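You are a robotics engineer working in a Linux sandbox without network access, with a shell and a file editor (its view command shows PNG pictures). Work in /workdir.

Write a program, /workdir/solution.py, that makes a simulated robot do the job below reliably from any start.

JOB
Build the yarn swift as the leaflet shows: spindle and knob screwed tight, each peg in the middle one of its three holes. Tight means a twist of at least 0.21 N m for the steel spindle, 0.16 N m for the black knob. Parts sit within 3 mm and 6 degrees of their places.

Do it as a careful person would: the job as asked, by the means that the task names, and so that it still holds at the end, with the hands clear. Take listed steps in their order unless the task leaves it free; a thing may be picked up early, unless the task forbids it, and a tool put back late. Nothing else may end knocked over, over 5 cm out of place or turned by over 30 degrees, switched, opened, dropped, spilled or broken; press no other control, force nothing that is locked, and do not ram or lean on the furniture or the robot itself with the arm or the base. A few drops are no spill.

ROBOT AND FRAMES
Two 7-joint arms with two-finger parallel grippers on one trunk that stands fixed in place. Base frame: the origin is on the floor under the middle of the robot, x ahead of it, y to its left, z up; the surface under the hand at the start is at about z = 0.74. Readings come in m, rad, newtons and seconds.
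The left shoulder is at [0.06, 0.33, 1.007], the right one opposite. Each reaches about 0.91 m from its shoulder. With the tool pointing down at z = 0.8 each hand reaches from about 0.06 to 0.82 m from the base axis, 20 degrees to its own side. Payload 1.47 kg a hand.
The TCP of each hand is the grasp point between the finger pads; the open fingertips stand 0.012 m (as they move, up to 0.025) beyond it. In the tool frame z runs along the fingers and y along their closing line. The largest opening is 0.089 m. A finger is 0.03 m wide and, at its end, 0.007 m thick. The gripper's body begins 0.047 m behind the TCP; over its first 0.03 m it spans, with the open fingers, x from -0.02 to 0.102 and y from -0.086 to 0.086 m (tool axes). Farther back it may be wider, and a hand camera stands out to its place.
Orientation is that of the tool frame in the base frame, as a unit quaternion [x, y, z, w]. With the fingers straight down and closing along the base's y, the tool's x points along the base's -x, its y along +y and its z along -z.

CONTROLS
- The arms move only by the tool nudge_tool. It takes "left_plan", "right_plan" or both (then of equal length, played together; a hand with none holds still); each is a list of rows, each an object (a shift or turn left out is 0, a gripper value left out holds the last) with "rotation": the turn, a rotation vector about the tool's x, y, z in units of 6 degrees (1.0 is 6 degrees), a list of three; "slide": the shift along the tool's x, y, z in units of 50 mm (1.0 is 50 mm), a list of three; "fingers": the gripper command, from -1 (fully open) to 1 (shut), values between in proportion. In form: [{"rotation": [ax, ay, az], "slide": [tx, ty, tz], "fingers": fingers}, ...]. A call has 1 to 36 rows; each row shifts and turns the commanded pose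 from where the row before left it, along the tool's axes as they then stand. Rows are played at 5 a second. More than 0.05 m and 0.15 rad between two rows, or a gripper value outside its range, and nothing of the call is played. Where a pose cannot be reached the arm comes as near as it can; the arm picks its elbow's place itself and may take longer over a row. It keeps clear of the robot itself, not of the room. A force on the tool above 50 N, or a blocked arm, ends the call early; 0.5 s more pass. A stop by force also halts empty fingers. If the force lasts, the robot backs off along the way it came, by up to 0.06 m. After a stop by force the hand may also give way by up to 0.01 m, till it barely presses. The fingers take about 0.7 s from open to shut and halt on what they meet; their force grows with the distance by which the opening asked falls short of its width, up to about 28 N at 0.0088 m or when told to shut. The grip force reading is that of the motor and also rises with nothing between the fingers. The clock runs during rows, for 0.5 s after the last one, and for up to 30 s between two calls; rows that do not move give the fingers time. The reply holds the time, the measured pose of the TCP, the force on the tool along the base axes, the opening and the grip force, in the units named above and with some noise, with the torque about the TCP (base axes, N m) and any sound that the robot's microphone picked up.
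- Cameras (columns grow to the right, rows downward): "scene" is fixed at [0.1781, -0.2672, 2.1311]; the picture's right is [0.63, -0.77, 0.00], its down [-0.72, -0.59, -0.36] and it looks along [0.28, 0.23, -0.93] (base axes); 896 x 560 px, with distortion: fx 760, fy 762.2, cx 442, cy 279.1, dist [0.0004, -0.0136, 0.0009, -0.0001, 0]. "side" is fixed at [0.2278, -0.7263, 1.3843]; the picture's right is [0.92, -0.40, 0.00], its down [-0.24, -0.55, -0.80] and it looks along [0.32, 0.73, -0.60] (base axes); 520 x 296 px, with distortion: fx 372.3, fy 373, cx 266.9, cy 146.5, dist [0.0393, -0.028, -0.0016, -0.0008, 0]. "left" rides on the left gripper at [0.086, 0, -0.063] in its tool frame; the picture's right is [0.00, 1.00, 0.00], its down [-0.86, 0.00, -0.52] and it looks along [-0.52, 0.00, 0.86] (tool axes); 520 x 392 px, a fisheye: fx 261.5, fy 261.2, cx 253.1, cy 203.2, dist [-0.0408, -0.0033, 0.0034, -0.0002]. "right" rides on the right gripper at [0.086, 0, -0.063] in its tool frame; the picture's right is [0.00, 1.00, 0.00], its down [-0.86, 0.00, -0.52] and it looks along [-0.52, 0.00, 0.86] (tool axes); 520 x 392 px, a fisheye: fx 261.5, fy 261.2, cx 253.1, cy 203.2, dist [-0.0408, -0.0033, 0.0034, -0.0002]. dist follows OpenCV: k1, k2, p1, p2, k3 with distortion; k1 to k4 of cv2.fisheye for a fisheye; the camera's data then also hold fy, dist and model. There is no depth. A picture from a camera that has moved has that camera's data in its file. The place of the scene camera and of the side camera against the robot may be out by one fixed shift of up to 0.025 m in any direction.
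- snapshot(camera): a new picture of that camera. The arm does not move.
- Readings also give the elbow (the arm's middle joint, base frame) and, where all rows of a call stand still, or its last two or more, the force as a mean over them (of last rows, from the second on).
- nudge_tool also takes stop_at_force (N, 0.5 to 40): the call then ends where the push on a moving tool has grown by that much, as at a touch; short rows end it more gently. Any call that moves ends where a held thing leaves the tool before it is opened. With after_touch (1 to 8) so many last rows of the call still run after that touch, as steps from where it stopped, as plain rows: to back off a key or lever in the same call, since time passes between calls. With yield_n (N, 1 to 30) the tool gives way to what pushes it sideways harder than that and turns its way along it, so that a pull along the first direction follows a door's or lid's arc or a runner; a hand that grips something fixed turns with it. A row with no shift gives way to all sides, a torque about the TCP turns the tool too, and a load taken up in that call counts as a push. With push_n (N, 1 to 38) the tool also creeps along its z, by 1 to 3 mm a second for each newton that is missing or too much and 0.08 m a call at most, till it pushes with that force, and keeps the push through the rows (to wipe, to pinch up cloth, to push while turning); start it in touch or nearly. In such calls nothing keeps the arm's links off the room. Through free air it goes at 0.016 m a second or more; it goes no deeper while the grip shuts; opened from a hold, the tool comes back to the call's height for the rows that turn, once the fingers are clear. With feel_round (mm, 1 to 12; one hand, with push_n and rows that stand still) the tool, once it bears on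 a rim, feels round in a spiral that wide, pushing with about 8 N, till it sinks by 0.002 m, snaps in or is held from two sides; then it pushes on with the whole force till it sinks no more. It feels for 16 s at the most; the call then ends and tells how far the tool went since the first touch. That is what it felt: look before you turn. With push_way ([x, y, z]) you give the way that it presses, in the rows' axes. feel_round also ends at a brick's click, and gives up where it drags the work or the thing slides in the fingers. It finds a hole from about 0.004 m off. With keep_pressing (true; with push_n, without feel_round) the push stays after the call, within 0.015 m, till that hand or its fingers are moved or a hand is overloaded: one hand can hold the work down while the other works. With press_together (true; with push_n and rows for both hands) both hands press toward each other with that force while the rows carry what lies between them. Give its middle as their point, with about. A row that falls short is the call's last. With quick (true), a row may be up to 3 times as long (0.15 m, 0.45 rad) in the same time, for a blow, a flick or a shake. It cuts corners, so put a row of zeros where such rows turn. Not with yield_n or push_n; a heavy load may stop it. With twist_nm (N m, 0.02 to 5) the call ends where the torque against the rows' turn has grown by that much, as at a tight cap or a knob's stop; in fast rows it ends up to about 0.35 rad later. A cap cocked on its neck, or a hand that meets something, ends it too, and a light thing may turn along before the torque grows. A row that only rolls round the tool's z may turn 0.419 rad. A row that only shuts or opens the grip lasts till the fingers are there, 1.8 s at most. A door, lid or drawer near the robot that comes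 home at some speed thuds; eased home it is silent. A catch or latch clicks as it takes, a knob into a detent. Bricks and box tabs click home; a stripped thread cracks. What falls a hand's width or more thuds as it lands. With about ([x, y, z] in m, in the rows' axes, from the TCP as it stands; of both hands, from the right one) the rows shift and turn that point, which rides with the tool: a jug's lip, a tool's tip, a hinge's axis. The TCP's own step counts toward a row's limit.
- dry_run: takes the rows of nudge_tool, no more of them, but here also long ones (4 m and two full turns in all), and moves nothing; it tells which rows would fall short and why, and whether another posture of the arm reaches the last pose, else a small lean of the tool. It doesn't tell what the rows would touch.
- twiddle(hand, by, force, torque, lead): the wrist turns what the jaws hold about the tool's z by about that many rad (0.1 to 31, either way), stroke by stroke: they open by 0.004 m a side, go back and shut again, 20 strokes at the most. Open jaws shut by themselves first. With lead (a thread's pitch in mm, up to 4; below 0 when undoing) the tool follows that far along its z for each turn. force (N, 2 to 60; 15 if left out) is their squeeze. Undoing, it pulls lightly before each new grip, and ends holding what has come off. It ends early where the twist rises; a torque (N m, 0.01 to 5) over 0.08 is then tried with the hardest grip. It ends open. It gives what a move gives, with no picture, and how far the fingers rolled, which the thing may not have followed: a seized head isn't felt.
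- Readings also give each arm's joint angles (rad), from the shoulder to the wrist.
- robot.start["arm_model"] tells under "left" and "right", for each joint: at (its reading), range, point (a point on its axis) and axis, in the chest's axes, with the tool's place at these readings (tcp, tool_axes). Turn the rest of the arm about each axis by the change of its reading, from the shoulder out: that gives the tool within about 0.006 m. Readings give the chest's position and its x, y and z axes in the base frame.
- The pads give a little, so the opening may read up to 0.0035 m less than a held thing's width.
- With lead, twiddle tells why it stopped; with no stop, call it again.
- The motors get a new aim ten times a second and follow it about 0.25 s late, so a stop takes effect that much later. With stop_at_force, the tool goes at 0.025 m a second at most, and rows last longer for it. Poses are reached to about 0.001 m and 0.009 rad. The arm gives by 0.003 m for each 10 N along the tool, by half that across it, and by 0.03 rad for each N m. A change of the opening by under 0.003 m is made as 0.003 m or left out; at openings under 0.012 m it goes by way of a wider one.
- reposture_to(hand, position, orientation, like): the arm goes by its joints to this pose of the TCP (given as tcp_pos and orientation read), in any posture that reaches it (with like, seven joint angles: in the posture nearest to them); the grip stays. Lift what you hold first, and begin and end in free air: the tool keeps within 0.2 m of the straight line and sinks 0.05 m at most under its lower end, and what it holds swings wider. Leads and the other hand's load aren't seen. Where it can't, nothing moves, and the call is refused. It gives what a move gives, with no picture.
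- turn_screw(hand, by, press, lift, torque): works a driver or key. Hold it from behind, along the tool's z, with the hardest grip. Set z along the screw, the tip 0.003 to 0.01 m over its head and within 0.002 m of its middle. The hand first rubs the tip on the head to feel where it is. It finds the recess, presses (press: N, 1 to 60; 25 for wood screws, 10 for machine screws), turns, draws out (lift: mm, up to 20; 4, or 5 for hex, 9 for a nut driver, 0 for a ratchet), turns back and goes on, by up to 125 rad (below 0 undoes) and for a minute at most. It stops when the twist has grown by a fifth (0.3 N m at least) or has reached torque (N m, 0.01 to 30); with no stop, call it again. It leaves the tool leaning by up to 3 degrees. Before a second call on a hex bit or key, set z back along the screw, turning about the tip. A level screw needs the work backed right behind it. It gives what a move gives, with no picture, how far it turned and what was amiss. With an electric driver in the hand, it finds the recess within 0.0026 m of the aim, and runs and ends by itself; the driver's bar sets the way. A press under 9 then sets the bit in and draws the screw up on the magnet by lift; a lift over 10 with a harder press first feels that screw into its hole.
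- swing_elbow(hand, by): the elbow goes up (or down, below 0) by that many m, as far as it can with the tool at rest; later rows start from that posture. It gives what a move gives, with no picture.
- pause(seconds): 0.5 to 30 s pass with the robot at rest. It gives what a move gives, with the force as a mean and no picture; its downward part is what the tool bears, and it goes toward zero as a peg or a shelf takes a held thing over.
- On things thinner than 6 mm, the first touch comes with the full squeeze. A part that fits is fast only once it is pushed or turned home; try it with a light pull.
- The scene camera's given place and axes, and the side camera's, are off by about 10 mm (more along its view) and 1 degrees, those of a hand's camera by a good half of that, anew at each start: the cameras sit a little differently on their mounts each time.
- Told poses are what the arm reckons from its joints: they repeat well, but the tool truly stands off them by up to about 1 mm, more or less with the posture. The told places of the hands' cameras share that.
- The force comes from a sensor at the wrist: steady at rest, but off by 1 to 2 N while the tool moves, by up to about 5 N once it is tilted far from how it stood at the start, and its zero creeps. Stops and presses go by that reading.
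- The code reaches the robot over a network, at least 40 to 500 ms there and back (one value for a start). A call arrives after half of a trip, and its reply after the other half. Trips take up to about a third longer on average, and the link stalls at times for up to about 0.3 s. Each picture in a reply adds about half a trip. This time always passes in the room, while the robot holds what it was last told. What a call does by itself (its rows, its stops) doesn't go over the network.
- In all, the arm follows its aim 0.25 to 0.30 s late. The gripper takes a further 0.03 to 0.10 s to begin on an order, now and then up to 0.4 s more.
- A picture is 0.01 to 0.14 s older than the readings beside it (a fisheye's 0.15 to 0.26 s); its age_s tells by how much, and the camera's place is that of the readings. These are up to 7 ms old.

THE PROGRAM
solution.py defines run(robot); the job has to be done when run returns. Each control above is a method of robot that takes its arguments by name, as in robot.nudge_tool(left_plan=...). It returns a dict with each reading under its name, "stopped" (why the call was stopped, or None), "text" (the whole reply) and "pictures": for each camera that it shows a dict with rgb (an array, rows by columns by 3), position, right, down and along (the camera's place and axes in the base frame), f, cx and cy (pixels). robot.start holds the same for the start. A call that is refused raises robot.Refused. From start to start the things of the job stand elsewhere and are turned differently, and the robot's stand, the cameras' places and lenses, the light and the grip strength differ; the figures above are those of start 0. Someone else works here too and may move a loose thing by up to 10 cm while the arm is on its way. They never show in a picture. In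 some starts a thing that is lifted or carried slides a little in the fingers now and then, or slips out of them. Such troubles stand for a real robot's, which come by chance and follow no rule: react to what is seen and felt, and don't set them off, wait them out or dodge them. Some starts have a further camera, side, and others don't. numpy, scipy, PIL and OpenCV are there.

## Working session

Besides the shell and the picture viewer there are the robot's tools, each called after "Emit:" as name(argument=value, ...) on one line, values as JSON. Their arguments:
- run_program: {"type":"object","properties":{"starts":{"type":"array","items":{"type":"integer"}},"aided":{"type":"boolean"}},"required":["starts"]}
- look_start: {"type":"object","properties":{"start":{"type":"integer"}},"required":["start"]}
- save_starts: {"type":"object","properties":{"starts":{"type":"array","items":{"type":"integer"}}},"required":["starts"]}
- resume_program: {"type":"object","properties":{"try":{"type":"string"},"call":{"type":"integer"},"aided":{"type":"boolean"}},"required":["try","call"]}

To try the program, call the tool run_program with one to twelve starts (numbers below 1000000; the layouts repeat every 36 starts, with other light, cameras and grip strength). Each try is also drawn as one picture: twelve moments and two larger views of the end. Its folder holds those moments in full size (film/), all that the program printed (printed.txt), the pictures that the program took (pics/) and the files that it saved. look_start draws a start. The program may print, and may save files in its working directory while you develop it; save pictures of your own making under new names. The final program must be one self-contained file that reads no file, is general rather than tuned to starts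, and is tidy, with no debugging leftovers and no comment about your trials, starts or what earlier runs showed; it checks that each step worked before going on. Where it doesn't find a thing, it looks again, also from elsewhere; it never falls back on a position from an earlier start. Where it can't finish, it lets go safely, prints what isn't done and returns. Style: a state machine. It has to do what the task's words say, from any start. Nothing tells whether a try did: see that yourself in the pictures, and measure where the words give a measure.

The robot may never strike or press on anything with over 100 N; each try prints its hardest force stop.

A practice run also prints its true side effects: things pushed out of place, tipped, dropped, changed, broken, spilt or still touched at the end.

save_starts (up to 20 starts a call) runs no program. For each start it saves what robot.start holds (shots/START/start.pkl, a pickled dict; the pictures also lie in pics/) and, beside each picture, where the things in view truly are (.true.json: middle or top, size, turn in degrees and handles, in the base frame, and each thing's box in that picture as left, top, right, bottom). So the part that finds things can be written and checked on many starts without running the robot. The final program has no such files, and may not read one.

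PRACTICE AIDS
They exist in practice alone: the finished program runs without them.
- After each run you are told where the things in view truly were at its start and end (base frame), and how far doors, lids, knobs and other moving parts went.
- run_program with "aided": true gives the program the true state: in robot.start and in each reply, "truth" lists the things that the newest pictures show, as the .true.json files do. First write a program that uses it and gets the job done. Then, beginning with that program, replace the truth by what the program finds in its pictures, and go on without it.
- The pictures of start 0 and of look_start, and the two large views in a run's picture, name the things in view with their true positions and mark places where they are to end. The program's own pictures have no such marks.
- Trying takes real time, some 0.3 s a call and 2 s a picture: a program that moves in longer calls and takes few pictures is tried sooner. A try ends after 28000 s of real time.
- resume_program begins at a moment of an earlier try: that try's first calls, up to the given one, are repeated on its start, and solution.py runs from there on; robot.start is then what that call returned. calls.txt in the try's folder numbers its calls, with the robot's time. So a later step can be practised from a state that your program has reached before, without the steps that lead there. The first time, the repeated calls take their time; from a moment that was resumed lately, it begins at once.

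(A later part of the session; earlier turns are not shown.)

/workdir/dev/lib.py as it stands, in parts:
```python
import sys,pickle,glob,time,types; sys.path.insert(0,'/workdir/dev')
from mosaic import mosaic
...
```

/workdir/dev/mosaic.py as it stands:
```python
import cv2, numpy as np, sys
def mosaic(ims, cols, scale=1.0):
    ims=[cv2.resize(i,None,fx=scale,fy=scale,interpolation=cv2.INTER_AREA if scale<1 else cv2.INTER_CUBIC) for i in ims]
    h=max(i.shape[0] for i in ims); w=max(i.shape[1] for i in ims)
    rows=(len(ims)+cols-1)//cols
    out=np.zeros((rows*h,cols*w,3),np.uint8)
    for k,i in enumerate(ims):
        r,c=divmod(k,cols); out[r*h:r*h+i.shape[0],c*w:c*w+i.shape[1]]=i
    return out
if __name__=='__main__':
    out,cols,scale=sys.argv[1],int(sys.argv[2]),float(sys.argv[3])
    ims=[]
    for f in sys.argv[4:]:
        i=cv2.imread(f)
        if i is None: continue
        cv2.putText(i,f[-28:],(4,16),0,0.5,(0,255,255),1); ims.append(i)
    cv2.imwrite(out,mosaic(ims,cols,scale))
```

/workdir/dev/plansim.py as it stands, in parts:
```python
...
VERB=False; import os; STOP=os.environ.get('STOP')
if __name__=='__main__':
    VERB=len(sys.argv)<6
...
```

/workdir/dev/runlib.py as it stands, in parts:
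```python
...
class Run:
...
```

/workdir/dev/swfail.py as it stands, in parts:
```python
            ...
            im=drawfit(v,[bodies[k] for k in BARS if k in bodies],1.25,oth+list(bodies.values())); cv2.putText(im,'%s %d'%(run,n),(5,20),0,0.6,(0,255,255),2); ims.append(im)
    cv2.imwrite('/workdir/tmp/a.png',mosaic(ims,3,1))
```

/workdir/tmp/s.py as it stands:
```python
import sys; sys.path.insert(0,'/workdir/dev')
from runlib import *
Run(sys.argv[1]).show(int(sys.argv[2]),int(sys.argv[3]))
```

```bash
cd /workdir && cat src/b_vision.py
```

```text
# ---------------------------------------------------------------------------------------------
# Pictures
# ---------------------------------------------------------------------------------------------

WARM = ("beech", "walnut", "brass")


def ramp(value, low, high):
    return np.clip((value - low) / (high - low), 0, 1).astype(np.float32)


def sample(image, pixels):
    pixels = np.asarray(pixels, np.float32)
    return cv2.remap(image, pixels[..., 0], pixels[..., 1], cv2.INTER_LINEAR, borderMode=cv2.BORDER_REPLICATE)


def told_mount(picture, tool_pose):
    """The camera's pose in the tool frame, as the robot tells it."""
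    axes = Rotation.from_matrix(np.c_[picture["right"], picture["down"], picture["along"]]).as_matrix()
    return inverse(tool_pose) @ pose(axes, picture["position"])


class View:
    """A hand camera's picture, with the grippers as they stood when it was taken."""

    def __init__(self, picture, hand, mount, grippers):
        self.hand, self.grippers = hand, grippers
        self.tool = grippers[HANDS.index(hand)].pose
        self.pose = self.tool @ mount
        self.focal = np.array([picture["f"], picture.get("fy", picture["f"])])
        self.centre = np.array([picture["cx"], picture["cy"]])
        self.lens = np.r_[picture["dist"][3::-1], 1.0]
        self.rgb = cv2.GaussianBlur(np.asarray(picture["rgb"], np.float32), (0, 0), 0.6)
        self.size = np.array(self.rgb.shape[1::-1])
        self.classify()

    @property
    def eye(self):
        return self.pose[:3, 3]

    def pixels(self, points, camera=None):
        q = apply(inverse(self.pose if camera is None else camera), points)
        off_axis = norm(q[..., :2]) + 1e-12
        angle = np.arctan2(off_axis, q[..., 2])
        return q[..., :2] * (angle * np.polyval(self.lens, angle ** 2) / off_axis)[..., None] * self.focal + self.centre

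    def rays(self, pixels):
        q = (pixels - self.centre) / self.focal
        reach = angle = norm(q) + 1e-12
        for _ in range(6):
            angle = reach / np.polyval(self.lens, angle ** 2)
        local = np.concatenate([q * (np.sin(angle) / reach)[..., None], np.cos(angle)[..., None]], -1)
        return local @ self.pose[:3, :3].T

    def shows(self, pixels, margin=4):
        inside = ((pixels > margin) & (pixels < self.size - 1 - margin)).all(-1)
        return inside & (norm((pixels - self.centre) / self.focal) < 0.98)

    @cached_property
    def grain(self):
        """The strength of the edge at each pixel, times the cosine and sine of twice its direction."""
        down, right = np.gradient(np.log(cv2.GaussianBlur(self.rgb, (0, 0), 0.7) + 8), axis=(0, 1))
        strength = (right ** 2 + down ** 2).sum(2) + 0.04 ** 2
        return np.dstack([(right ** 2 - down ** 2).sum(2), 2 * (right * down).sum(2)]) * (self.open / strength)[..., None]

    def classify(self):
        """Sorts the pixels into materials by their tint against the table's."""
        logs = np.log(cv2.GaussianBlur(self.rgb, (0, 0), 0.7) + 4)
        orange, red = logs[..., 0] - logs[..., 2], logs[..., 0] - logs[..., 1]
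        rows, columns = np.mgrid[2:self.size[1]:4, 2:self.size[0]:4]
        grid = np.stack([columns, rows], -1)
        rays = self.rays(grid)
        hidden = np.any([np.isfinite(body.cast(self.eye, rays.reshape(-1, 3))) for body in self.grippers], 0)
        hidden = cv2.dilate(hidden.reshape(rows.shape).astype(np.uint8), np.ones((5, 5)))
        self.open = 1 - cv2.resize(hidden.astype(np.float32), tuple(self.size))
        spots = self.eye + rays * ((TABLE - self.eye[2]) / np.minimum(rays[..., 2], -0.01))[..., None]
        table = (self.shows(grid) & (hidden == 0) & (orange[rows, columns] < 0.42)
                 & (np.abs(spots[..., 0] - 0.53) < 0.25) & (np.abs(spots[..., 1]) < 0.36))
        tints = [np.median(t[rows, columns][table]) for t in (orange, red)] if table.sum() > 300 else (0.12, 0.02)
        orange, red = orange - tints[0], red - tints[1]
        self.warmth = self.rgb[..., 0] - np.float32(np.exp(tints[0] + 0.05)) * self.rgb[..., 2]
        warm = ramp(orange, 0.28, 0.45)
        walnut = ramp(red - 0.10 - 0.37 * orange, -0.02, 0.02)
        brass = ramp(0.30 * orange - red, -0.03, 0.03)
        self.light = logs[..., 1]
        self.materials = {"warm": warm, "walnut": warm * walnut, "brass": warm * brass,
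                          "beech": warm * (1 - walnut) * (1 - brass),
                          "coloured": np.maximum(warm, ramp(np.maximum(np.abs(red), -orange), 0.25, 0.4))}


# ---------------------------------------------------------------------------------------------
# Fitting a part's outline to pictures
# ---------------------------------------------------------------------------------------------

@dataclass
class Trace:
    """Points of a part's outline in one view, and where the picture has its edges beside them."""
    view: View
    points: np.ndarray
    outward: np.ndarray
    normals: np.ndarray
    edges: np.ndarray
    found: np.ndarray

    def misses(self, part_pose, camera=None):
        """How many pixels each point lies outside of its edge."""
        return (self.view.pixels(apply(part_pose, self.points), camera) * self.normals).sum(1) - self.edges


def outline(view, body, others):
    """The part's visible outline and hole rims.

    Gives the points and their outward directions in the part's frame, the same in the picture,
    and which of them have shade beyond them.
    """
    shape, eye = body.shape, apply(inverse(body.pose), view.eye)
    points, tangents, facing = shape.edges
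    flanks = shape.flanks(eye)
    points, tangents = np.vstack([points, flanks]), np.vstack([tangents, np.tile(UP, (len(flanks), 1))])
    facing = np.r_[facing, np.zeros(len(flanks))]
    depth, rays = norm(points - eye), unit(points - eye)
    across = unit(np.cross(rays, tangents))
    ahead, behind = (shape.cast(eye, rays + side * 2e-4 * across) for side in (1, -1))
    rim = (facing * rays[:, 2] < -0.3) & (ahead > depth - 0.5 * MM)
    keep = rim | ((facing == 0) & (np.isfinite(ahead) != np.isfinite(behind)))
    sign = np.where(rim, np.sign((across * np.cross(UP, tangents)).sum(1)), np.where(np.isfinite(ahead), -1, 1))
    shaded = rim
    if shape.material == "walnut" and len(shape.boxes):
        # Dark side faces merge with their shadows, so the top face's border is used as well.
        up, half = np.rint(body.pose[2, :3]), np.ptp(shape.corners, axis=0) / 2
        from_top = points - shape.middle - up * half
        crease = ~keep & (np.abs(from_top @ up) < 0.1 * MM) & (np.abs(from_top) > half - 0.1 * MM).any(1)
        keep, shaded, sign = keep | crease, rim | crease, np.where(crease, np.sign((across * from_top).sum(1)), sign)
    points, rim, shaded, depth, outward = (a[keep] for a in (points, rim, shaded, depth, across * sign[:, None]))
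    rays, across = rays[keep] @ body.pose[:3, :3].T, outward @ body.pose[:3, :3].T
    pixels = view.pixels(view.eye + rays)
    along = unit(view.pixels(view.eye + rays + 1e-3 * np.cross(across, rays)) - pixels)
    normals = along[:, ::-1] * [1, -1]
    normals *= np.sign(((view.pixels(view.eye + rays + 1e-3 * across) - pixels) * normals).sum(1))[:, None]

    keep = view.shows(pixels)
    inner, outer = unit(rays - 0.008 * across), unit(rays + 0.012 * across)
    for other in others + (view.grippers if body.kind != "fingertips" else []):
        towards = other.middle - view.eye
        if other is body or not keep.any() or norm(np.cross(rays[keep], towards)).min() > other.shape.radius + 0.01:
            continue
        beside = other.cast(view.eye, outer)
        keep &= np.minimum(other.cast(view.eye, inner), beside) > depth
        alike = {shape.material, other.shape.material}
        if alike <= set(WARM) or alike == {"black"}:
            keep &= rim | np.isinf(beside)
    return points[keep], outward[keep], pixels[keep], normals[keep], shaded[keep]


def trace(view, body, others, reach):
    """Looks for the part's edges within reach pixels of where they should be."""
    points, outward, pixels, normals, shaded = outline(view, body, others)
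    if len(points) < 6:
        return None
    offsets = np.arange(-reach - 2.5, reach + 2.51, 0.5)
    spots = pixels[:, None] + normals[:, None] * offsets[:, None]
    rgb = sample(view.rgb, spots)

    def fall(profile):
        return profile[:, :-4] - profile[:, 4:]

    if body.shape.material in WARM:
        warmth = sample(view.warmth, spots)
        rough = np.maximum(shaded[:, None] * fall(np.log(rgb[..., 0] + 20)) / 0.2, fall(warmth / (rgb[..., 0] + 30)) / 0.08)
        fine = fall(warmth)
    elif body.shape.material == "black":
        rough, fine = -fall(np.log(rgb[..., 0] + 8)) / 0.09, -fall(rgb[..., 0])
    else:
        rough = fine = np.abs(fall(np.log(rgb + 8))).max(-1) / 0.06
    offsets = offsets[2:-2]
    peak = (rough[:, 3:-3] >= rough[:, 2:-4]) & (rough[:, 3:-3] >= rough[:, 4:-2])
    merit = np.minimum(rough[:, 3:-3], 2.0) * peak * np.exp(-0.5 * (offsets[3:-3] / reach) ** 2)
    best = merit.argmax(1) + 3
    rows = np.arange(len(best))
    window = best[:, None] + np.arange(-3, 4)
    mass = fine[rows[:, None], window]
    mass = np.maximum(mass - 0.5 * mass.max(1, keepdims=True), 0) + 1e-9
    where = (mass * offsets[window]).sum(1) / mass.sum(1)
    found = (rough[rows, best] > 1) & (merit.max(1) > 0)
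    return Trace(view, points, outward, normals, (pixels * normals).sum(1) + where, found)


def solve(errors, traces, spread, tolerance, x):
    """A robust least-squares step from x. errors(x): the traces' errors; spread: x's prior about zero."""
    weights = np.concatenate([t.found * min(1.0, 30 / max(t.found.sum(), 1)) / 0.4 ** 2 for t in traces])
    start = errors(x)
    slopes = np.array([(errors(x + 1e-3 * step) - start) / 1e-3 for step in np.diag(spread)]).T
    step = np.zeros(len(x))
    for scale in tolerance * np.array([4, 2, 1, 1, 1]):
        weighed = slopes.T * weights / (1 + ((start + slopes @ step) / scale) ** 2) ** 2
        step = -np.linalg.solve(weighed @ slopes + np.eye(len(x)), weighed @ start + x / spread)
    return x + step * spread


@dataclass
class Match:
    """A fitted part. share: how much of its outline the pictures bear out, in the worst direction."""
    body: Body
    share: float
    count: int
    shown: int

    def __bool__(self):
        return bool(self.share > (0.42 if self.body.shape.material in ("steel", "paper") else 0.5) and self.count >= 12)

    @property
    def refuted(self):
        """Whether the pictures show the place well, and the part is not there."""
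        return self.shown >= 25 and self.share < 0.3


def judge(body, views, others, riders=()):
    agree, weights = [np.zeros(0)], [np.zeros((0, 3))]
    for each, view in itertools.product([body, *riders], views):
        slack = np.clip(0.9 * MM * view.focal[0] / norm(each.middle - view.eye), 1.0, 1.7)
        if t := trace(view, each, others, round(3 * slack)):
            agree.append(t.found * ramp(np.abs(t.misses(each.pose)) / slack, 2.2, 1.0))
            weights.append((t.outward @ each.pose[:3, :3].T @ body.pose[:3, :3]) ** 2)
    agree, weights = np.concatenate(agree), np.vstack(weights)
    shares = (agree @ weights + 4 * agree.sum() / max(len(agree), 1)) / (weights.sum(0) + 4)
    return Match(body, shares.min(), int(agree.sum()), len(agree))


def fit(body, views, others, spread, axes=None, reaches=(8, 5, 3, 3), riders=()):
    """Fits a part, and riders that are joined to it, to the views.

    spread: how far it may shift (mm) along, and turn (degrees) about, each of the axes.
    """
    spread = np.r_[np.array(spread) * [MM, MM, MM, DEG, DEG, DEG], 0.5] + 1e-7
    frame, group = pose(axes, body.middle), [body, *riders]
    others = [other for other in others if other not in group]

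    def change(y):
        return frame @ shift(*y[:3]) @ turn(*y[3:6]) @ inverse(frame)

    def errors(y):
        move = change(y)
        return np.concatenate([t.misses(move @ each.pose) + y[6] for each, t in traces])

    x = np.zeros(7)
    for reach in (*reaches, None):
        now = [each.at(change(x) @ each.pose) for each in group]
        traces = [(each, t) for each, placed in zip(group, now) for view in views
                  if reach and (t := trace(view, placed, others + now, reach))]
        if not traces:
            return judge(now[0], views, others + now, now[1:])
        x = solve(errors, [t for _, t in traces], spread, 0.25 * reach, x)


LYING, STANDING = (15, 15, 0, 0, 0, 8), (1, 1, 1, 1, 1, 0)


# ---------------------------------------------------------------------------------------------
# Searching the table
# ---------------------------------------------------------------------------------------------

CELL = 2 * MM
WHOLE_TABLE = np.array([[0.15, -0.62], [1.0, 0.62]])


class Plan:
    """The views laid onto a level plane, as maps whose rows run along x and columns along y."""

    def __init__(self, views, bounds, height, known):
        self.origin = np.maximum(bounds[0], WHOLE_TABLE[0])
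        counts = np.maximum(np.ceil((np.minimum(bounds[1], WHOLE_TABLE[1]) - self.origin) / CELL), 2).astype(int)
        self.spots = np.dstack([*(np.mgrid[:counts[0], :counts[1]] * CELL + self.origin[:, None, None]),
                                np.full(counts, height)])
        self.layers = []
        for view in views:
            pixels = view.pixels(self.spots)
            steep = (view.eye[2] - height) / norm(self.spots - view.eye)
            weight = (view.shows(pixels) * sample(view.open, pixels) * ramp(steep, 0.4, 1.0) ** 2).astype(np.float32)
            taken = np.zeros(counts, np.uint8)
            for body in known:
                for hull in body.shape.hulls:
                    corners = apply(body.pose, hull)
                    stretch = (view.eye[2] - height) / np.maximum(view.eye[2] - corners[:, 2:], 0.01)
                    cells = ((view.eye + (corners - view.eye) * stretch)[:, :2] - self.origin) / CELL
                    cv2.fillConvexPoly(taken, cv2.convexHull(np.rint(cells[:, ::-1]).astype(np.int32)), 1)
            if weight.any():
                self.layers.append((view, pixels, weight, 1 - cv2.dilate(taken, np.ones((3, 3)))))

    def evidence(self, material):
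        """From 0 to 1, how much each cell looks like the material and belongs to no known part."""
        total, weights = (np.zeros(self.spots.shape[:2], np.float32) for _ in range(2))
        for view, pixels, weight, free in self.layers:
            if material in view.materials:
                looks = sample(view.materials[material], pixels)
            else:
                light = sample(view.light, pixels)
                looks = 1 - cv2.dilate(sample(view.materials["coloured"], pixels), np.ones((3, 3)))
                if material == "black":
                    looks *= ramp(cv2.morphologyEx(light, cv2.MORPH_BLACKHAT, np.ones((25, 25))), 0.08, 0.35)
                elif material == "steel":
                    closed, opened = (cv2.morphologyEx(light, op, np.ones((7, 7))) for op in (cv2.MORPH_CLOSE, cv2.MORPH_OPEN))
                    looks *= ramp(closed - opened, 0.06, 0.4)
                else:
                    looks *= ramp(np.roll(light, -2, 0) - np.roll(light, 2, 0), 0.08, 0.3)
            total += weight * looks * free
            weights += weight * (0.15 + 0.85 * free)
        return total / (weights + 0.02)


def stencil(body):
    """A filter that rewards the body's footprint and marks down the band around it."""
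    half = int(body.shape.radius / CELL) + 7
    inside = np.zeros((2 * half + 1, 2 * half + 1), np.uint8)
    for hull in body.shape.hulls:
        cells = apply(body.pose, hull)[:, 1::-1] / CELL + half
        cv2.fillConvexPoly(inside, cv2.convexHull(np.rint(cells * 16).astype(np.int32)), 1, shift=4)
    away = cv2.distanceTransform(1 - inside, cv2.DIST_L2, 3)
    band = (away > 2) & (away <= 6)
    return (inside / inside.sum() - 0.7 * band / band.sum()).astype(np.float32)


def headings(kind, attitude):
    """The turns about the vertical that make a part in this attitude look different."""
    shape = SHAPES[kind]
    if len(shape.drums) and abs(attitude[2, 2]) > 0.99:
        return [0.0]
    both_ways = kind in ("spindle", "peg", "knob", "block")
    return np.arange(0, 360 if both_ways else 180, 4 if shape.radius > 0.07 else 12) * DEG


def candidates(kind, attitude, views, known, bounds, floor, most):
    """The likeliest poses for a part that lies in this attitude on a surface at height floor."""
    lying = part(kind, resting(kind, attitude))
    top = apply(lying.pose, lying.shape.corners)[:, 2].max()
    plan = Plan(views, bounds, floor + (0.03 if top > 0.05 else 0.45 * top if kind == "spindle" else 0.8 * top), known)
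    evidence = plan.evidence(lying.shape.material)
    best, yaw = np.zeros_like(evidence), np.zeros_like(evidence)
    for angle in headings(kind, attitude):
        merit = cv2.filter2D(evidence, -1, stencil(lying.at(turn(z=angle) @ lying.pose)), borderType=cv2.BORDER_CONSTANT)
        yaw[merit > best] = angle
        best = np.maximum(best, merit)
    found = []
    while len(found) < most and best.max() > 0.15:
        row, column = np.unravel_index(best.argmax(), best.shape)
        found.append(shift(*plan.spots[row, column, :2], floor) @ turn(z=yaw[row, column]) @ lying.pose)
        cv2.circle(best, (int(column), int(row)), 10, 0, -1)
    return found


def search_clutter(views, known):
    """Points over whatever coloured thing is on the table and is none of the known ones."""
    plan = Plan(views, WHOLE_TABLE, TABLE + 0.02, known)
    cells = cv2.morphologyEx((plan.evidence("coloured") > 0.5).astype(np.uint8), cv2.MORPH_OPEN, np.ones((7, 7)))
    return plan.spots[cells > 0] + 0.04 * UP


def sweep(body, views, reach):
    """The body shifted, within reach, to where its outline lies best along edges, and how well."""
    steps = np.arange(-reach, reach + MM, CELL)
    steps = np.array(np.meshgrid(steps, steps, [0.0])).reshape(3, -1).T
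    merit = np.zeros(len(steps))
    for view in views:
        points, _, _, normals, _ = (a[::2] for a in outline(view, body, []))
        if len(points):
            grain = sample(view.grain, view.pixels(apply(body.pose, points) + steps[:, None]))
            merit += (grain * np.c_[normals[:, 0] ** 2 - normals[:, 1] ** 2, 2 * normals.prod(1)]).sum((1, 2))
    return merit.max(), body.at(moved(body.pose, steps[merit.argmax()]))


def best_swept(guesses, views, reach, most):
    swept = sorted((sweep(guess, views, reach) for guess in guesses), key=lambda result: -result[0])
    return [body for _, body in swept[:most]]


def nearest(views, place, count, reach=1.0):
    """The views that show the place from closest by."""
    showing = [view for view in views if view.shows(view.pixels(place), 15) and norm(view.eye - place) < reach]
    return sorted(showing, key=lambda view: norm(view.eye - place))[:count]


def around(place, reach):
    return np.array([place[:2] - reach, place[:2] + reach])


def best_of(matches, known):
    matches = [m for m in matches if m and all(overlap(m.body, other) < 4 * MM for other in known)]
    return max(matches, key=lambda m: m.share * m.count ** 0.25).body if matches else None


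def search(kind, attitudes, views, known, bounds=WHOLE_TABLE, floor=TABLE, most=3):
    """The best fitting part of this kind that is not among the known ones, or None."""
    guesses = [part(kind, guess) for attitude in attitudes
               for guess in candidates(kind, attitude, views, known, bounds, floor, most)]
    if kind not in ("spindle", "peg"):
        return best_of([fit(guess, views, known, LYING) for guess in guesses], known)
    matches = []
    for guess in guesses:
        turns = [guess.at(turned_about(guess.pose, guess.middle, (end + angle) * DEG))
                 for end in (0, 180) for angle in range(-15, 16, 5)]
        matches += [fit(body, views, known, LYING, reaches=(4, 3, 3))
                    for body in best_swept(turns, nearest(views, guess.middle, 3), 16 * MM, 2)]
    return best_of(matches, known)


def search_spindle_at(block, views, known):
    """The spindle where it stands with its collar on the block or lies beside it, or None."""
    guesses = [part("spindle", block.pose @ shift(x * MM, y * MM, 5 * MM)) for x in range(-80, 81, 40) for y in (-40, 0, 40)]
    guesses = best_swept(guesses, nearest(views, block.middle, 3), 22 * MM, 4)
    matches = [fit(guess, views, known, (6, 6, 0.5, 3, 3, 0), reaches=(5, 4, 3, 3)) for guess in guesses]
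    lying = search("spindle", ATTITUDES["spindle"][:1], views, known, around(block.place, 0.22))
    return best_of(matches + ([judge(lying, views, known)] if lying else []), known)


def search_leaflet(views, known):
    """The leaflet, found by its long bright lower edge at the back of the table, or None."""
    plan = Plan(views, WHOLE_TABLE, TABLE, known)
    evidence = plan.evidence("paper")
    guesses = []
    for angle in np.arange(-20, 21) * DEG:
        line = np.zeros((221, 221), np.float32)
        end = np.rint(105 * level(angle)[:2] * [1, -1]).astype(int)
        cv2.line(line, (110 - end).tolist(), (110 + end).tolist(), 1.0, 2)
        merit = cv2.filter2D(evidence, -1, line / line.sum(), borderType=cv2.BORDER_CONSTANT)
        merit[plan.spots[..., 0] < 0.6] = 0
        spot = plan.spots[np.unravel_index(merit.argmax(), merit.shape)]
        guesses.append((merit.max(), shift(*spot) @ turn(z=angle) @ turn(y=LEAFLET_LEAN)))
    guess = max(guesses, key=lambda g: g[0])[1]
    matches = [fit(part("leaflet", guess @ shift(y=aside)), views, known, LYING) for aside in (0, -0.02, 0.02)]
    best = max(matches, key=lambda m: m.count)
    return best.body if best else None


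def search_block(views, known, bounds=WHOLE_TABLE):
    """The peg block, its spare hole toward its x, or None."""
    block = search("block", ATTITUDES["block"], views, known, bounds, most=2)
    if block is None:
        return None
    both = [block, block.at(block.pose @ turn(z=np.pi))]
    spots = np.vstack([apply(body.pose, body.shape.holes[:, :3]) for body in both])
    lights = [sample(view.light, view.pixels(spots)[None])[0] for view in views
              if view.shows(view.pixels(spots)).all() and sample(view.open, view.pixels(spots)[None]).all()]
    return both[np.mean(lights, 0).argmin()] if lights else None


def overlap(body, other):
    """How deep two bodies reach into each other; below zero, the gap between them."""
    gap = norm(body.middle - other.middle) - body.shape.radius - other.shape.radius
    return -gap if gap > 0.03 else -other.distance(body.skin()).min()


def calibrate(views, bars, told):
    """Corrects the told mounts of both cameras by views of lying bars and of the open fingertips.

    The views and the bars are moved to suit.
    """
    spread = np.r_[np.tile([5 * MM, 5 * MM, 12 * MM] + [0.7 * DEG] * 3, 2), np.tile([0.02, 0.02, 0.1], len(bars)), 0.3]
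    first = [body.pose for body in bars]

    def unpack(y):
        return ({hand: told[hand] @ shift(*step[:3]) @ turn(*step[3:]) for hand, step in zip(HANDS, y[:12].reshape(2, 6))},
                [shift(*step[:2]) @ turned_about(start, start[:3, 3], step[2])
                 for start, step in zip(first, y[12:-1].reshape(-1, 3))])

    def errors(y):
        mounts, poses = unpack(y)
        return np.concatenate([t.misses(t.view.tool, t.view.tool @ mounts[t.view.hand]) if k is None else
                               t.misses(poses[k], t.view.tool @ mounts[t.view.hand]) + y[-1] for k, t in traces])

    x = np.zeros(len(spread))
    for reach in (14, 12, 9, 6, 5, 4, 3, 3, None):
        mounts, poses = unpack(x)
        for view in views:
            view.pose = view.tool @ mounts[view.hand]
        for body, new_pose in zip(bars, poses):
            body.pose = new_pose
        if reach:
            traces = [(k, trace(view, body, bars, reach)) for k, body in enumerate(bars) for view in views]
            if reach <= 6:
                traces += [(None, trace_fingertips(view, reach + 2)) for view in views]
            traces = [(k, t) for k, t in traces if t]
            x = solve(errors, [t for _, t in traces], spread, 0.25 * reach, x)
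    return mounts


def trace_fingertips(view, reach):
    """The edges of the camera's own fingertips, fully open."""
    t = trace(view, Body("fingertips", FINGERTIPS, view.tool), [], reach)
    if t:
        x, y, z = t.points.T
        t.found &= (z > 1 * MM) | ((np.abs(y) < 45 * MM) & (x < 0) & (z > -18 * MM))
    return t
```

```bash
cd /workdir && cat dev/runlib.py; awk '/DROP/{p=1} p' runs/030_start1/notes.txt | cut -c1-170 | head -70
```

```text
from lib import *
import built
class Run:
    def __init__(s,name):
        s.start,s.log,s.marks=pickle.load(open(f'/workdir/runs/{name}/log.pkl','rb'))
    def builder(s,n):
        """state at the last mark at or before call n"""
        m=[m for m in s.marks if m[0]<=n][-1]
        class F: start=s.start; Refused=KeyError
        if 'rgb' not in F.start['pictures']['left']: pass
        b=restore(F,m[2]); b.rig.readings=s.readings(m[0]); return b
    def readings(s,n):
        for name,k,r in s.log[:n][::-1]:
            if name!='snapshot' and isinstance(r,dict): return r
        return s.start
    def view(s,n,mounts=None):
        """n: 1-based call number of a snapshot"""
        name,k,r=s.log[n-1]; assert name=='snapshot',name; h=k['camera']; rd=s.readings(n)
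        mounts=mounts or s.builder(max(n,s.marks[min(1,len(s.marks)-1)][0])).rig.mounts
        return View(r['pictures'][h],h,mounts[h],[Body('gripper',gripper(rd[x+'_gripper_width']),tool(rd,x)) for x in HANDS])
    def truth(s,n,name):
        return [t for t in s.log[n-1][2].get('truth',[]) if NAMES.get(t['name'],t['name'])==name]
    def show(s,a,b):
        for i in range(a,min(b,len(s.log))+1):
            name,k,r=s.log[i-1]
            if name=='snapshot': print(i,'snap',k['camera']); continue
            if not isinstance(r,dict): print(i,name,r); continue
            h=k.get('hand') or ('left' if 'left_plan' in k else 'right')
            print(i,name[:5],h[0],len(k.get(h+'_plan',[])),{a:b for a,b in k.items() if a not in('hand','left_plan','right_plan','position','like','orientation','about')},'t%.1f'%r['time_s'],(np.array(r[h+'_tcp_pos'])*1000).round(1),'F',r[h+'_contact_force'],'M',r[h+'_moment'],'w%.1f'%(r[h+'_gripper_width']*1000),r['stopped'] or '')
def sheet(R,ns,bodies=None,s=1.3,out='tmp/a.png',cols=2):
    ims=[]
    for n in ns:
        v=R.view(n); b=R.builder(n); bs=bodies or b.scene.bodies(); im=drawfit(v,bs,s); cv2.putText(im,'%d %s'%(n,v.hand),(5,20),0,0.6,(0,255,255),2); ims.append(im)
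    while len(ims)%cols: ims.append(ims[0]*0)
    cv2.imwrite(out,np.vstack([np.hstack(ims[i:i+cols]) for i in range(0,len(ims),cols)]))
def zoom(v,bodies,centre,half=55,s=5,others=None):
    im=drawfit(v,bodies,s,others); c=(v.pixels(centre)*s).astype(int); h=half*s
    im=cv2.copyMakeBorder(im,h,h,h,h,0); return im[c[1]:c[1]+2*h,c[0]:c[0]+2*h]
   85 DROP ('spindle', 'MOUNT', 0.6) [495.2 26.0 842.3]
   88 MISHAP the held thing left the tool (test)
88 t=224 RECOVER spindle
90 t=232 SEARCH spindle
   95 find spindle [527.9 27.2 794.0] 0.00
   95 missing []
95 t=248 FETCH spindle
   95 plan right right 1.26 0.00 2.99 38.00
   97   ERR spindle [23.1 0.62 26.0] tilt 63 0.00
   97 sight spindle [4.2 2.4 0.00] 0.55 45
   99 grip 0.00 22.40 [-0.10 -0.10 0.0]
   99 MISHAP the fingers did not close on the part
99 t=260 RECOVER spindle
101 t=268 SEARCH spindle
   106 find spindle [531.0 27.0 794.0] 0.00
   106 missing []
106 t=283 FETCH spindle
   106 plan right right 1.26 0.00 2.99 38.00
   108   ERR spindle [22.4 -2.1 26.0] tilt 63 0.00
   108 sight spindle [0.42 -0.12 -0.00] 0.59 47
   110 grip 0.00 20.90 [-0.10 -0.20 0.10]
   110 MISHAP the fingers did not close on the part
110 t=296 RECOVER spindle
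112 t=303 SEARCH spindle
   117 find spindle [528.7 51.5 794.0] 0.00
   117 missing []
117 t=318 FETCH spindle
   117 plan left left 1.19 0.00 3.36 38.00
   120   ERR spindle [17.2 19.3 26.0] tilt 63 0.00
   120 sight spindle [-2.5 -3.2 -0.00] 0.30 25
   120 MISHAP the spindle is not where it was
120 t=331 RECOVER spindle
122 t=339 SEARCH spindle
   127 find spindle [523.7 30.7 794.0] 0.00
   127 missing []
127 t=353 FETCH spindle
   127 plan left left 1.18 0.00 3.36 38.00
   130   ERR spindle [15.8 -1.5 26.0] tilt 63 0.00
   130 sight spindle [1.1 -3.2 0.00] 0.37 29
   130 MISHAP the spindle is not where it was
130 t=366 RECOVER spindle
132 t=373 SEARCH spindle
   138 find spindle [532.3 73.3 751.7] 98.50
   138 missing []
138 t=392 FETCH spindle
   138 plan left right 3.69 0.00 2.99 51.50
   141   ERR spindle [22.5 43.0 -16.3] tilt 63 98.50
   141 sight spindle [-0.58 -1.4 0.00] 0.29 33
   141 MISHAP the spindle is not where it was
141 t=406 RECOVER spindle
143 t=414 SEARCH spindle
   148 find spindle [530.6 73.7 751.7] 98.50
   148 missing []
148 t=429 FETCH spindle
   148 plan right left 3.37 0.00 3.36 51.50
   150   ERR spindle [22.2 44.2 -16.3] tilt 63 98.50
   150 sight spindle [0.48 -0.51 0.00] 0.37 51
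   150 MISHAP the spindle is not where it was
150 t=435 RECOVER spindle
152 t=443 SEARCH spindle
   157 find spindle [527.8 54.6 794.0] 0.00
   157 missing []
157 t=458 FETCH spindle
   157 plan right right 1.30 1.50 2.99 38.00
   159   ERR spindle [17.1 23.8 26.0] tilt 63 0.00
   159 sight spindle [-1.8 -1.8 0.00] 0.49 44
   162 grip 0.00 20.70 [0.10 -0.40 0.0]
   162 MISHAP the fingers did not close on the part
162 t=472 RECOVER spindle
164 t=480 SEARCH spindle
```

```bash
cd /workdir && cat dev/lib.py | head -60; cat > tmp/v1.py <<'E'
import sys; sys.path.insert(0,'/workdir/dev')
from runlib import *
def snaps(R,after,k):
    return [i+1 for i,(n,_,_) in enumerate(R.log) if n=='snapshot' and i+1>after][:k]
if __name__=='__main__':
    ims=[]
    for a in sys.argv[1:]:
        run,after=a.split(':'); R=Run(run)
        for n in snaps(R,int(after),2):
            im=cv2.cvtColor(np.asarray(R.log[n-1][2]['pictures'][R.log[n-1][1]['camera']]['rgb']),cv2.COLOR_RGB2BGR).copy()
            cv2.putText(im,f'{run[4:]} {n}',(5,20),0,0.6,(0,255,255),2); ims.append(im)
    while len(ims)%4: ims.append(ims[0]*0)
    cv2.imwrite('/workdir/tmp/a.png',np.vstack([np.hstack(ims[i:i+4]) for i in range(0,len(ims),4)]))
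E
grep -H "DROP" runs/030_start*/notes.txt | cut -c1-120
```

```text
import sys,pickle,glob,time,types; sys.path.insert(0,'/workdir/dev')
from mosaic import mosaic
_src=''.join(open(f).read() for f in sorted(glob.glob('/workdir/src/[a-z]_*.py')))+open('/workdir/dev/devtail.py').read()
open('/workdir/tmp/built.py','w').write(_src); sys.path.insert(0,'/workdir/tmp')
from built import *
np.set_printoptions(precision=3,suppress=True,linewidth=170)
def tool(r,h): return pose(Rotation.from_quat(r[h+'_orientation']).as_matrix(),r[h+'_tcp_pos'])
def mkview(e,mounts=None):
    return View(e[2],e[1],told_mount(e[2],tool(e[3],e[1])) if mounts is None else mounts[e[1]],[Body('gripper',gripper(e[3][h+'_gripper_width']),tool(e[3],h)) for h in HANDS])
NAMES={'wooden spacer':'spacer','brass bearing ring':'ring','steel spindle':'spindle','black knob':'knob','peg block':'block','wooden peg':'peg'}
def truths(L):
    out=[]
    for e in L:
        for t in e[4] or []:
            if 'centre' in t and not any(o[0]==NAMES.get(t['name'],t['name']) and norm(o[1]-t['centre'])<0.01 for o in out): out.append((NAMES.get(t['name'],t['name']),np.array(t['centre']),t['yaw'],t['tilt']))
    return out
def drawfit(view,bodies,s=1.5,others=None,gamma=0.8):
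    im=cv2.resize(np.uint8(255*(view.rgb[...,::-1]/255)**gamma),None,fx=s,fy=s,interpolation=cv2.INTER_CUBIC)
    for b in bodies:
        t=trace(view,b,[o for o in (others if others is not None else bodies) if o is not b],3)
        if not t: continue
        px=view.pixels(apply(b.pose,t.points)); m=t.misses(b.pose)
        for p,f,d in zip(px,t.found,m):
            cv2.circle(im,tuple(int(v) for v in ((p+.5)*s-.5)*16),14,(0,255,0) if f and abs(d)<1 else (0,255,255) if f and abs(d)<1.8 else (0,0,255),-1,cv2.LINE_AA,4)
    return im
runs/030_start1/notes.txt:   85 DROP ('spindle', 'MOUNT', 0.6) [495.2 26.0 842.3]
runs/030_start16/notes.txt:   56 DROP ('walnut foot', 'MOUNT', 0.9) [519.4 -29.8 803.1]
runs/030_start16/notes.txt:   108 DROP ('spindle', 'MOUNT', 0.95) [520.7 -30.2 845.5]
runs/030_start17/notes.txt:   168 DROP ('lower ring', 'MOUNT', 0.95) [530.7 -31.0 882.4]
runs/030_start17/notes.txt:   271 DROP ('beech arm', 'MOUNT', 0.85) [481.9 0.22 887.7]
runs/030_start2/notes.txt:   68 DROP ('walnut foot', 'MOUNT', 0.5) [623.0 -235.1 794.4]
runs/030_start2/notes.txt:   161 DROP ('spacer', 'MOUNT', 0.9) [492.4 -48.6 891.8]
runs/030_start20/notes.txt:   134 DROP ('spacer', 'MOUNT', 0.4) [625.6 -186.2 841.7]
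runs/030_start21/notes.txt:   74 DROP ('spindle', 'HAND_OVER', 0.5) [564.3 171.2 878.3]
runs/030_start5/notes.txt:   178 DROP ('beech arm', 'MOUNT', 0.5) [476.4 -25.4 846.1]
runs/030_start5/notes.txt:   278 DROP ('upper ring', 'MOUNT', 0.95) [527.9 -131.2 881.2]
runs/030_start8/notes.txt:   248 DROP ('walnut arm', 'MOUNT', 0.6) [408.9 32.0 859.2]
```

```bash
cd /workdir && python3 tmp/v1.py 030_start1:88 030_start2:164 030_start5:281 030_start8:251 030_start17:274 030_start21:77
```

```text
(no output)
```

View /workdir/tmp/a.png

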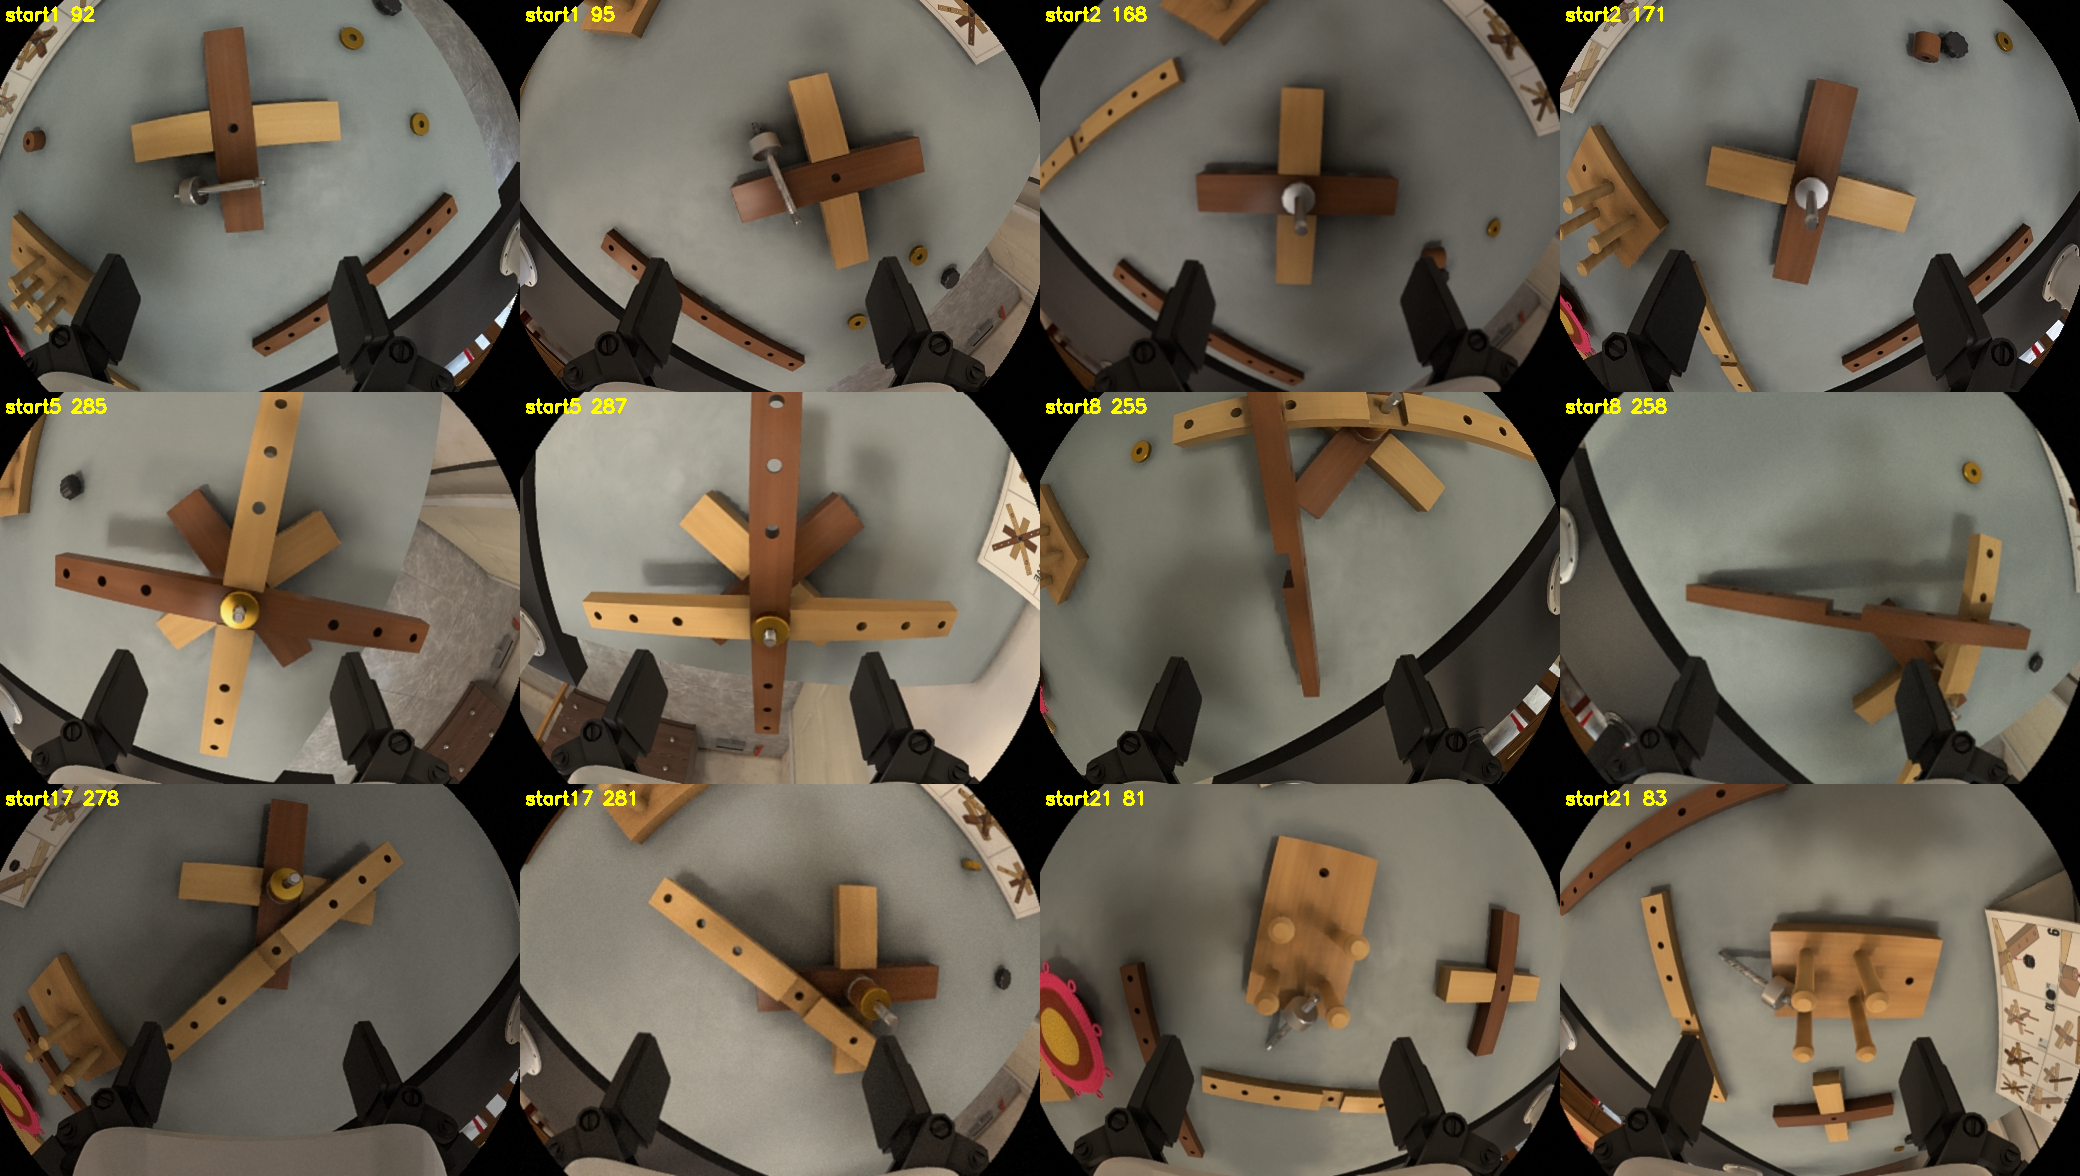

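```bash
cd /workdir && python3 tmp/s.py 025_start7 212 218; echo; python3 tmp/s.py 025_start7 225 230; echo; python3 tmp/s.py 025_start2 75 79; echo; awk '/DROP/{p=1} p' runs/030_start17/notes.txt | cut -c1-150 | sed -n 1,42p
```

```text
212 nudge r 21 {} t487.1 [ 697.8 -269.6  820.7] F [-0.8, 0.0, -0.4] M [0.0, -0.12, 0.0] w56.9 
213 snap right
214 nudge r 15 {'stop_at_force': 4} t490.9 [ 698.5 -269.7  766.4] F [-0.8, 0.1, -0.4] M [-0.03, -0.11, 0.01] w56.9 
215 nudge r 1 {} t492.2 [ 698.5 -269.7  766.4] F [-0.8, 0.1, -0.4] M [-0.02, -0.13, 0.0] w26.8 
216 nudge r 4 {} t493.6 [ 698.7 -270.5  796.4] F [-0.4, -0.4, -1.0] M [0.06, -0.05, 0.0] w26.8 
217 nudge r 13 {} t495.2 [ 638.8 -220.5  874.8] F [-0.7, -0.6, -0.5] M [0.07, -0.1, 0.01] w0.0 stopped in row 5 (right hand): the held thing left the tool; the commanded pose is now the measured one
218 nudge r 9 {} t498.3 [ 638.5 -220.3  935.1] F [-0.8, -0.3, -0.6] M [0.04, -0.11, 0.0] w55.9 

225 nudge r 15 {'stop_at_force': 4} t513.2 [ 685.7 -252.   765.8] F [-0.9, -0.6, -0.6] M [0.09, -0.14, 0.01] w48.8 
226 nudge r 3 {} t514.5 [ 684.6 -251.1  766.1] F [-1.1, -0.2, -0.7] M [0.03, -0.17, 0.0] w48.8 
227 nudge r 1 {} t515.7 [ 684.5 -251.3  766.6] F [-1.1, -0.3, -0.4] M [0.05, -0.17, 0.0] w26.8 
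228 nudge r 4 {} t517.2 [ 684.5 -250.9  796.4] F [-1.1, -0.1, -0.8] M [0.01, -0.16, 0.01] w26.8 
229 nudge r 15 {} t519.0 [ 613.5 -195.6  875.3] F [-1.3, -0.5, -0.9] M [0.04, -0.2, 0.01] w0.0 stopped in row 7 (right hand): the held thing left the tool; the commanded pose is now the measured one
230 nudge r 9 {} t521.9 [ 613.3 -195.8  935.4] F [-1.1, -0.2, -0.7] M [0.02, -0.17, 0.01] w48.8 

75 nudge l 15 {'stop_at_force': 4} t198.9 [753.4 111.8 780.3] F [0.2, 0.1, 0.2] M [-0.04, 0.04, -0.01] w20.5 
76 nudge l 3 {} t200.5 [754.3 111.2 780.6] F [0.2, -0.2, 0.3] M [0.01, 0.04, 0.0] w20.5 
77 nudge l 1 {} t202.2 [754.4 111.2 780.8] F [0.3, 0.1, 0.2] M [0.01, -0.01, -0.03] w7.6 
78 nudge l 4 {} t203.9 [754.1 110.5 803.4] F [0.0, -0.2, -0.5] M [0.01, 0.01, -0.01] w0.0 stopped in row 4 (left hand): the held thing left the tool; the commanded pose is now the measured one
79 nudge l 8 {} t206.7 [754.  111.3 863.3] F [-0.1, 0.1, -0.1] M [-0.04, -0.02, -0.01] w20.2 

   168 DROP ('lower ring', 'MOUNT', 0.95) [530.7 -31.0 882.4]
   171 MISHAP the held thing left the tool (test)
171 t=410 RECOVER lower ring
173 t=417 SEARCH lower ring
   178 find ring [532.4 -30.0 852.2] 1.91
   178 missing []
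178 t=431 FETCH lower ring
   178 plan right right 2.11 0.00 2.12 56.50
   181   ERR ring [1.5 0.06 40.2] tilt 0 1.91
   181 sight ring [0.04 0.02 -0.00] 0.25 8
   181 MISHAP the ring is not where it was
181 t=444 RECOVER lower ring
183 t=450 SEARCH lower ring
   188 find ring None None
   188 missing ['ring']
   194 find ring None None
   194 missing ['ring']
   223 find ring None None
   223 missing ['ring']
   227 find ring None None
   227 missing ['ring']
   232 find ring None None
   232 missing ['ring']
   236 find ring None None
   236 missing ['ring']
   241 find ring None None
   241 missing ['ring']
   246 find ring None None
   246 missing ['ring']
   250 find ring None None
   250 missing ['ring']
250 t=605 FETCH lower ring
   250 plan right right 1.90 3.06 2.45 56.50
   253 sight ring [0.23 0.32 -0.00] 0.97 51
   256 grip 24.80 28.40 [-0.20 -0.20 0.20]
257 t=628 MOUNT lower ring
   258 !! stopped in row 4 (right hand): the held thing left the tool; the commanded pose is now the measured one
   258 MISHAP stopped in row 4 (right hand): the held thing left the tool; the commanded pose is now the measured one
258 t=630 RECOVER lower ring
260 t=636 SEARCH lower ring
   264 find ring [531.8 -29.8 814.0] 0.68
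   264 find ring [751.7 -56.3 752.9] 90.00
```

```bash
cd /workdir && awk '/FETCH walnut arm/{p=1} p' runs/030_start5/notes.txt | grep -v "cross\|swift \[" | cut -c1-150 | sed -n 1,62p; echo ======; awk '/DROP \(.spindle/{p=1} p' runs/030_start16/notes.txt | grep -v "cross" | cut -c1-150 | sed -n 1,34p
```

```text
213 t=586 FETCH walnut arm
   213 plan left left 1.24 0.00 1.57 58.00
   217 sight walnut arm [0.35 -0.18 -0.00] 1.00 193
   220 grip 28.10 27.50 [-0.30 0.0 0.10]
221 t=605 MOUNT walnut arm
   223 slid? 0.11 68 138 0.31 51 148
   223   ERR walnut arm [12.2 -91.3 0.85] tilt 0 0.08
   223 load 1 [-0.03 0.12 0.01] [-0.01 -0.08 -0.17] 0.11 68
   223 MISHAP the walnut arm is askew in the fingers
223 t=610 RECOVER walnut arm
224 t=613 SEARCH walnut arm
   228 missing []
228 t=620 MOUNT walnut arm
   230 slid? 0.11 70 140 0.24 79 138
   230   ERR walnut arm [11.3 -91.8 0.18] tilt 0 0.19
   230 load 1 [-0.02 0.08 0.00] [-0.01 -0.03 -0.13] 0.11 70
   230 MISHAP the walnut arm is askew in the fingers
230 t=624 RECOVER walnut arm
231 t=627 SEARCH walnut arm
   235 missing []
235 t=635 MOUNT walnut arm
   237 slid? 0.10 67 138 0.34 50 137
   237   ERR walnut arm [12.6 -92.0 0.98] tilt 0 0.21
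   237 load 1 [-0.02 0.06 0.00] [-0.01 -0.05 -0.08] 0.10 67
   237 MISHAP the walnut arm is askew in the fingers
237 t=638 RECOVER walnut arm
238 t=641 SEARCH walnut arm
   242 missing []
242 t=649 SET_DOWN walnut arm
   244 slid? 0.11 82 156 0.26 93 152
   244   ERR walnut arm [-0.29 -91.6 -1.00] tilt 0 0.38
   244 load 1 [0.08 0.02 0.01] [-0.00 0.03 -0.06] 0.11 82
   246 put -0.60
247 t=663 FETCH walnut arm
   247 plan right right 1.54 0.00 1.71 58.00
   251   ERR walnut arm [0.60 -91.5 0.00] tilt 0 0.00
   251 sight walnut arm [1.3 0.75 0.00] 0.10 70
   251 MISHAP the walnut arm is not where it was
251 t=676 RECOVER walnut arm
253 t=684 SEARCH walnut arm
   257 find walnut arm [364.3 292.6 749.0] 0.00
   257 missing []
257 t=693 FETCH walnut arm
   257 plan left left 1.84 0.38 1.58 58.00
   259 sight walnut arm [-0.06 -0.57 -0.00] 1.00 202
   261 grip 28.10 27.90 [-0.90 -0.40 0.30]
262 t=708 MOUNT walnut arm
   264 slid? 0.84 103 112 0.84 103 112
   264 load 1 [-0.11 0.11 0.04] [-0.00 0.06 -0.16] 0.84 103
   264   ERR spindle [-1.3 -1.0 0.00] tilt 0 0.00
   264 aim spindle [0.13 -0.66 0.00] 0.98 35
   269 gap 0.09 [-0.50 -0.30 0.30]
270 t=728 CHECK walnut arm
   271 check walnut arm [-0.07 -0.27 -0.33] 1.00 164 165
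271 t=728 FETCH upper ring
   271 plan right right 1.78 2.08 1.97 56.50
   274 sight ring [-5.2 1.5 0.00] 0.85 45
   276 grip 26.40 27.20 [0.90 0.50 1.2]
277 t=750 MOUNT upper ring
   278 DROP ('upper ring', 'MOUNT', 0.95) [527.9 -131.2 881.2]
   281 MISHAP the held thing left the tool (test)
281 t=757 RECOVER upper ring
======
   108 DROP ('spindle', 'MOUNT', 0.95) [520.7 -30.2 845.5]
   111 MISHAP the held thing left the tool (test)
111 t=299 RECOVER spindle
113 t=307 SEARCH spindle
   118 find spindle [521.9 -31.2 804.1] 0.03
   118 missing []
118 t=322 FETCH spindle
   118 plan right right 1.20 0.00 3.02 38.00
   121   ERR spindle [-0.11 -0.62 -1.9] tilt 0 0.03
   121 sight spindle [0.03 -0.43 0.00] 0.99 84
   123 grip 8.10 28.00 [0.20 -1.1 0.20]
124 t=342 MOUNT spindle
   126   ERR spindle [1.1 -1.2 -1.3] tilt 0 0.49
   126 load 1 [-1.2 -0.04 -0.05] [-0.07 0.47 0.00] 0.91 47
   126 swift [0.0 0.0 0.0] [69.5 159.5]
   126 MISHAP the swift is not where it was
126 t=346 RECOVER spindle
127 t=348 SEARCH spindle
   131 missing ['swift']
   135 missing ['swift']
   137   ERR spindle [-1.0 -1.2 -2.0] tilt 2 0.41
   137 load 1 [-0.55 -0.10 -0.03] [-0.12 0.20 0.00] 0.93 48
   139 put 34.80
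   139 MISHAP the spindle does not come to rest on the table there
139 t=383 RECOVER spindle
140 t=388 SEARCH spindle
   144 missing ['swift']
   148 missing ['swift']
   150 load 1 [1.2 0.13 -0.01] [0.12 0.49 0.00] 0.97 50
   152 put -1.70
   182 gone spindle 0.03 376
   182 find spindle None None
   182 missing ['swift', 'spindle']
   186 find spindle None None
```

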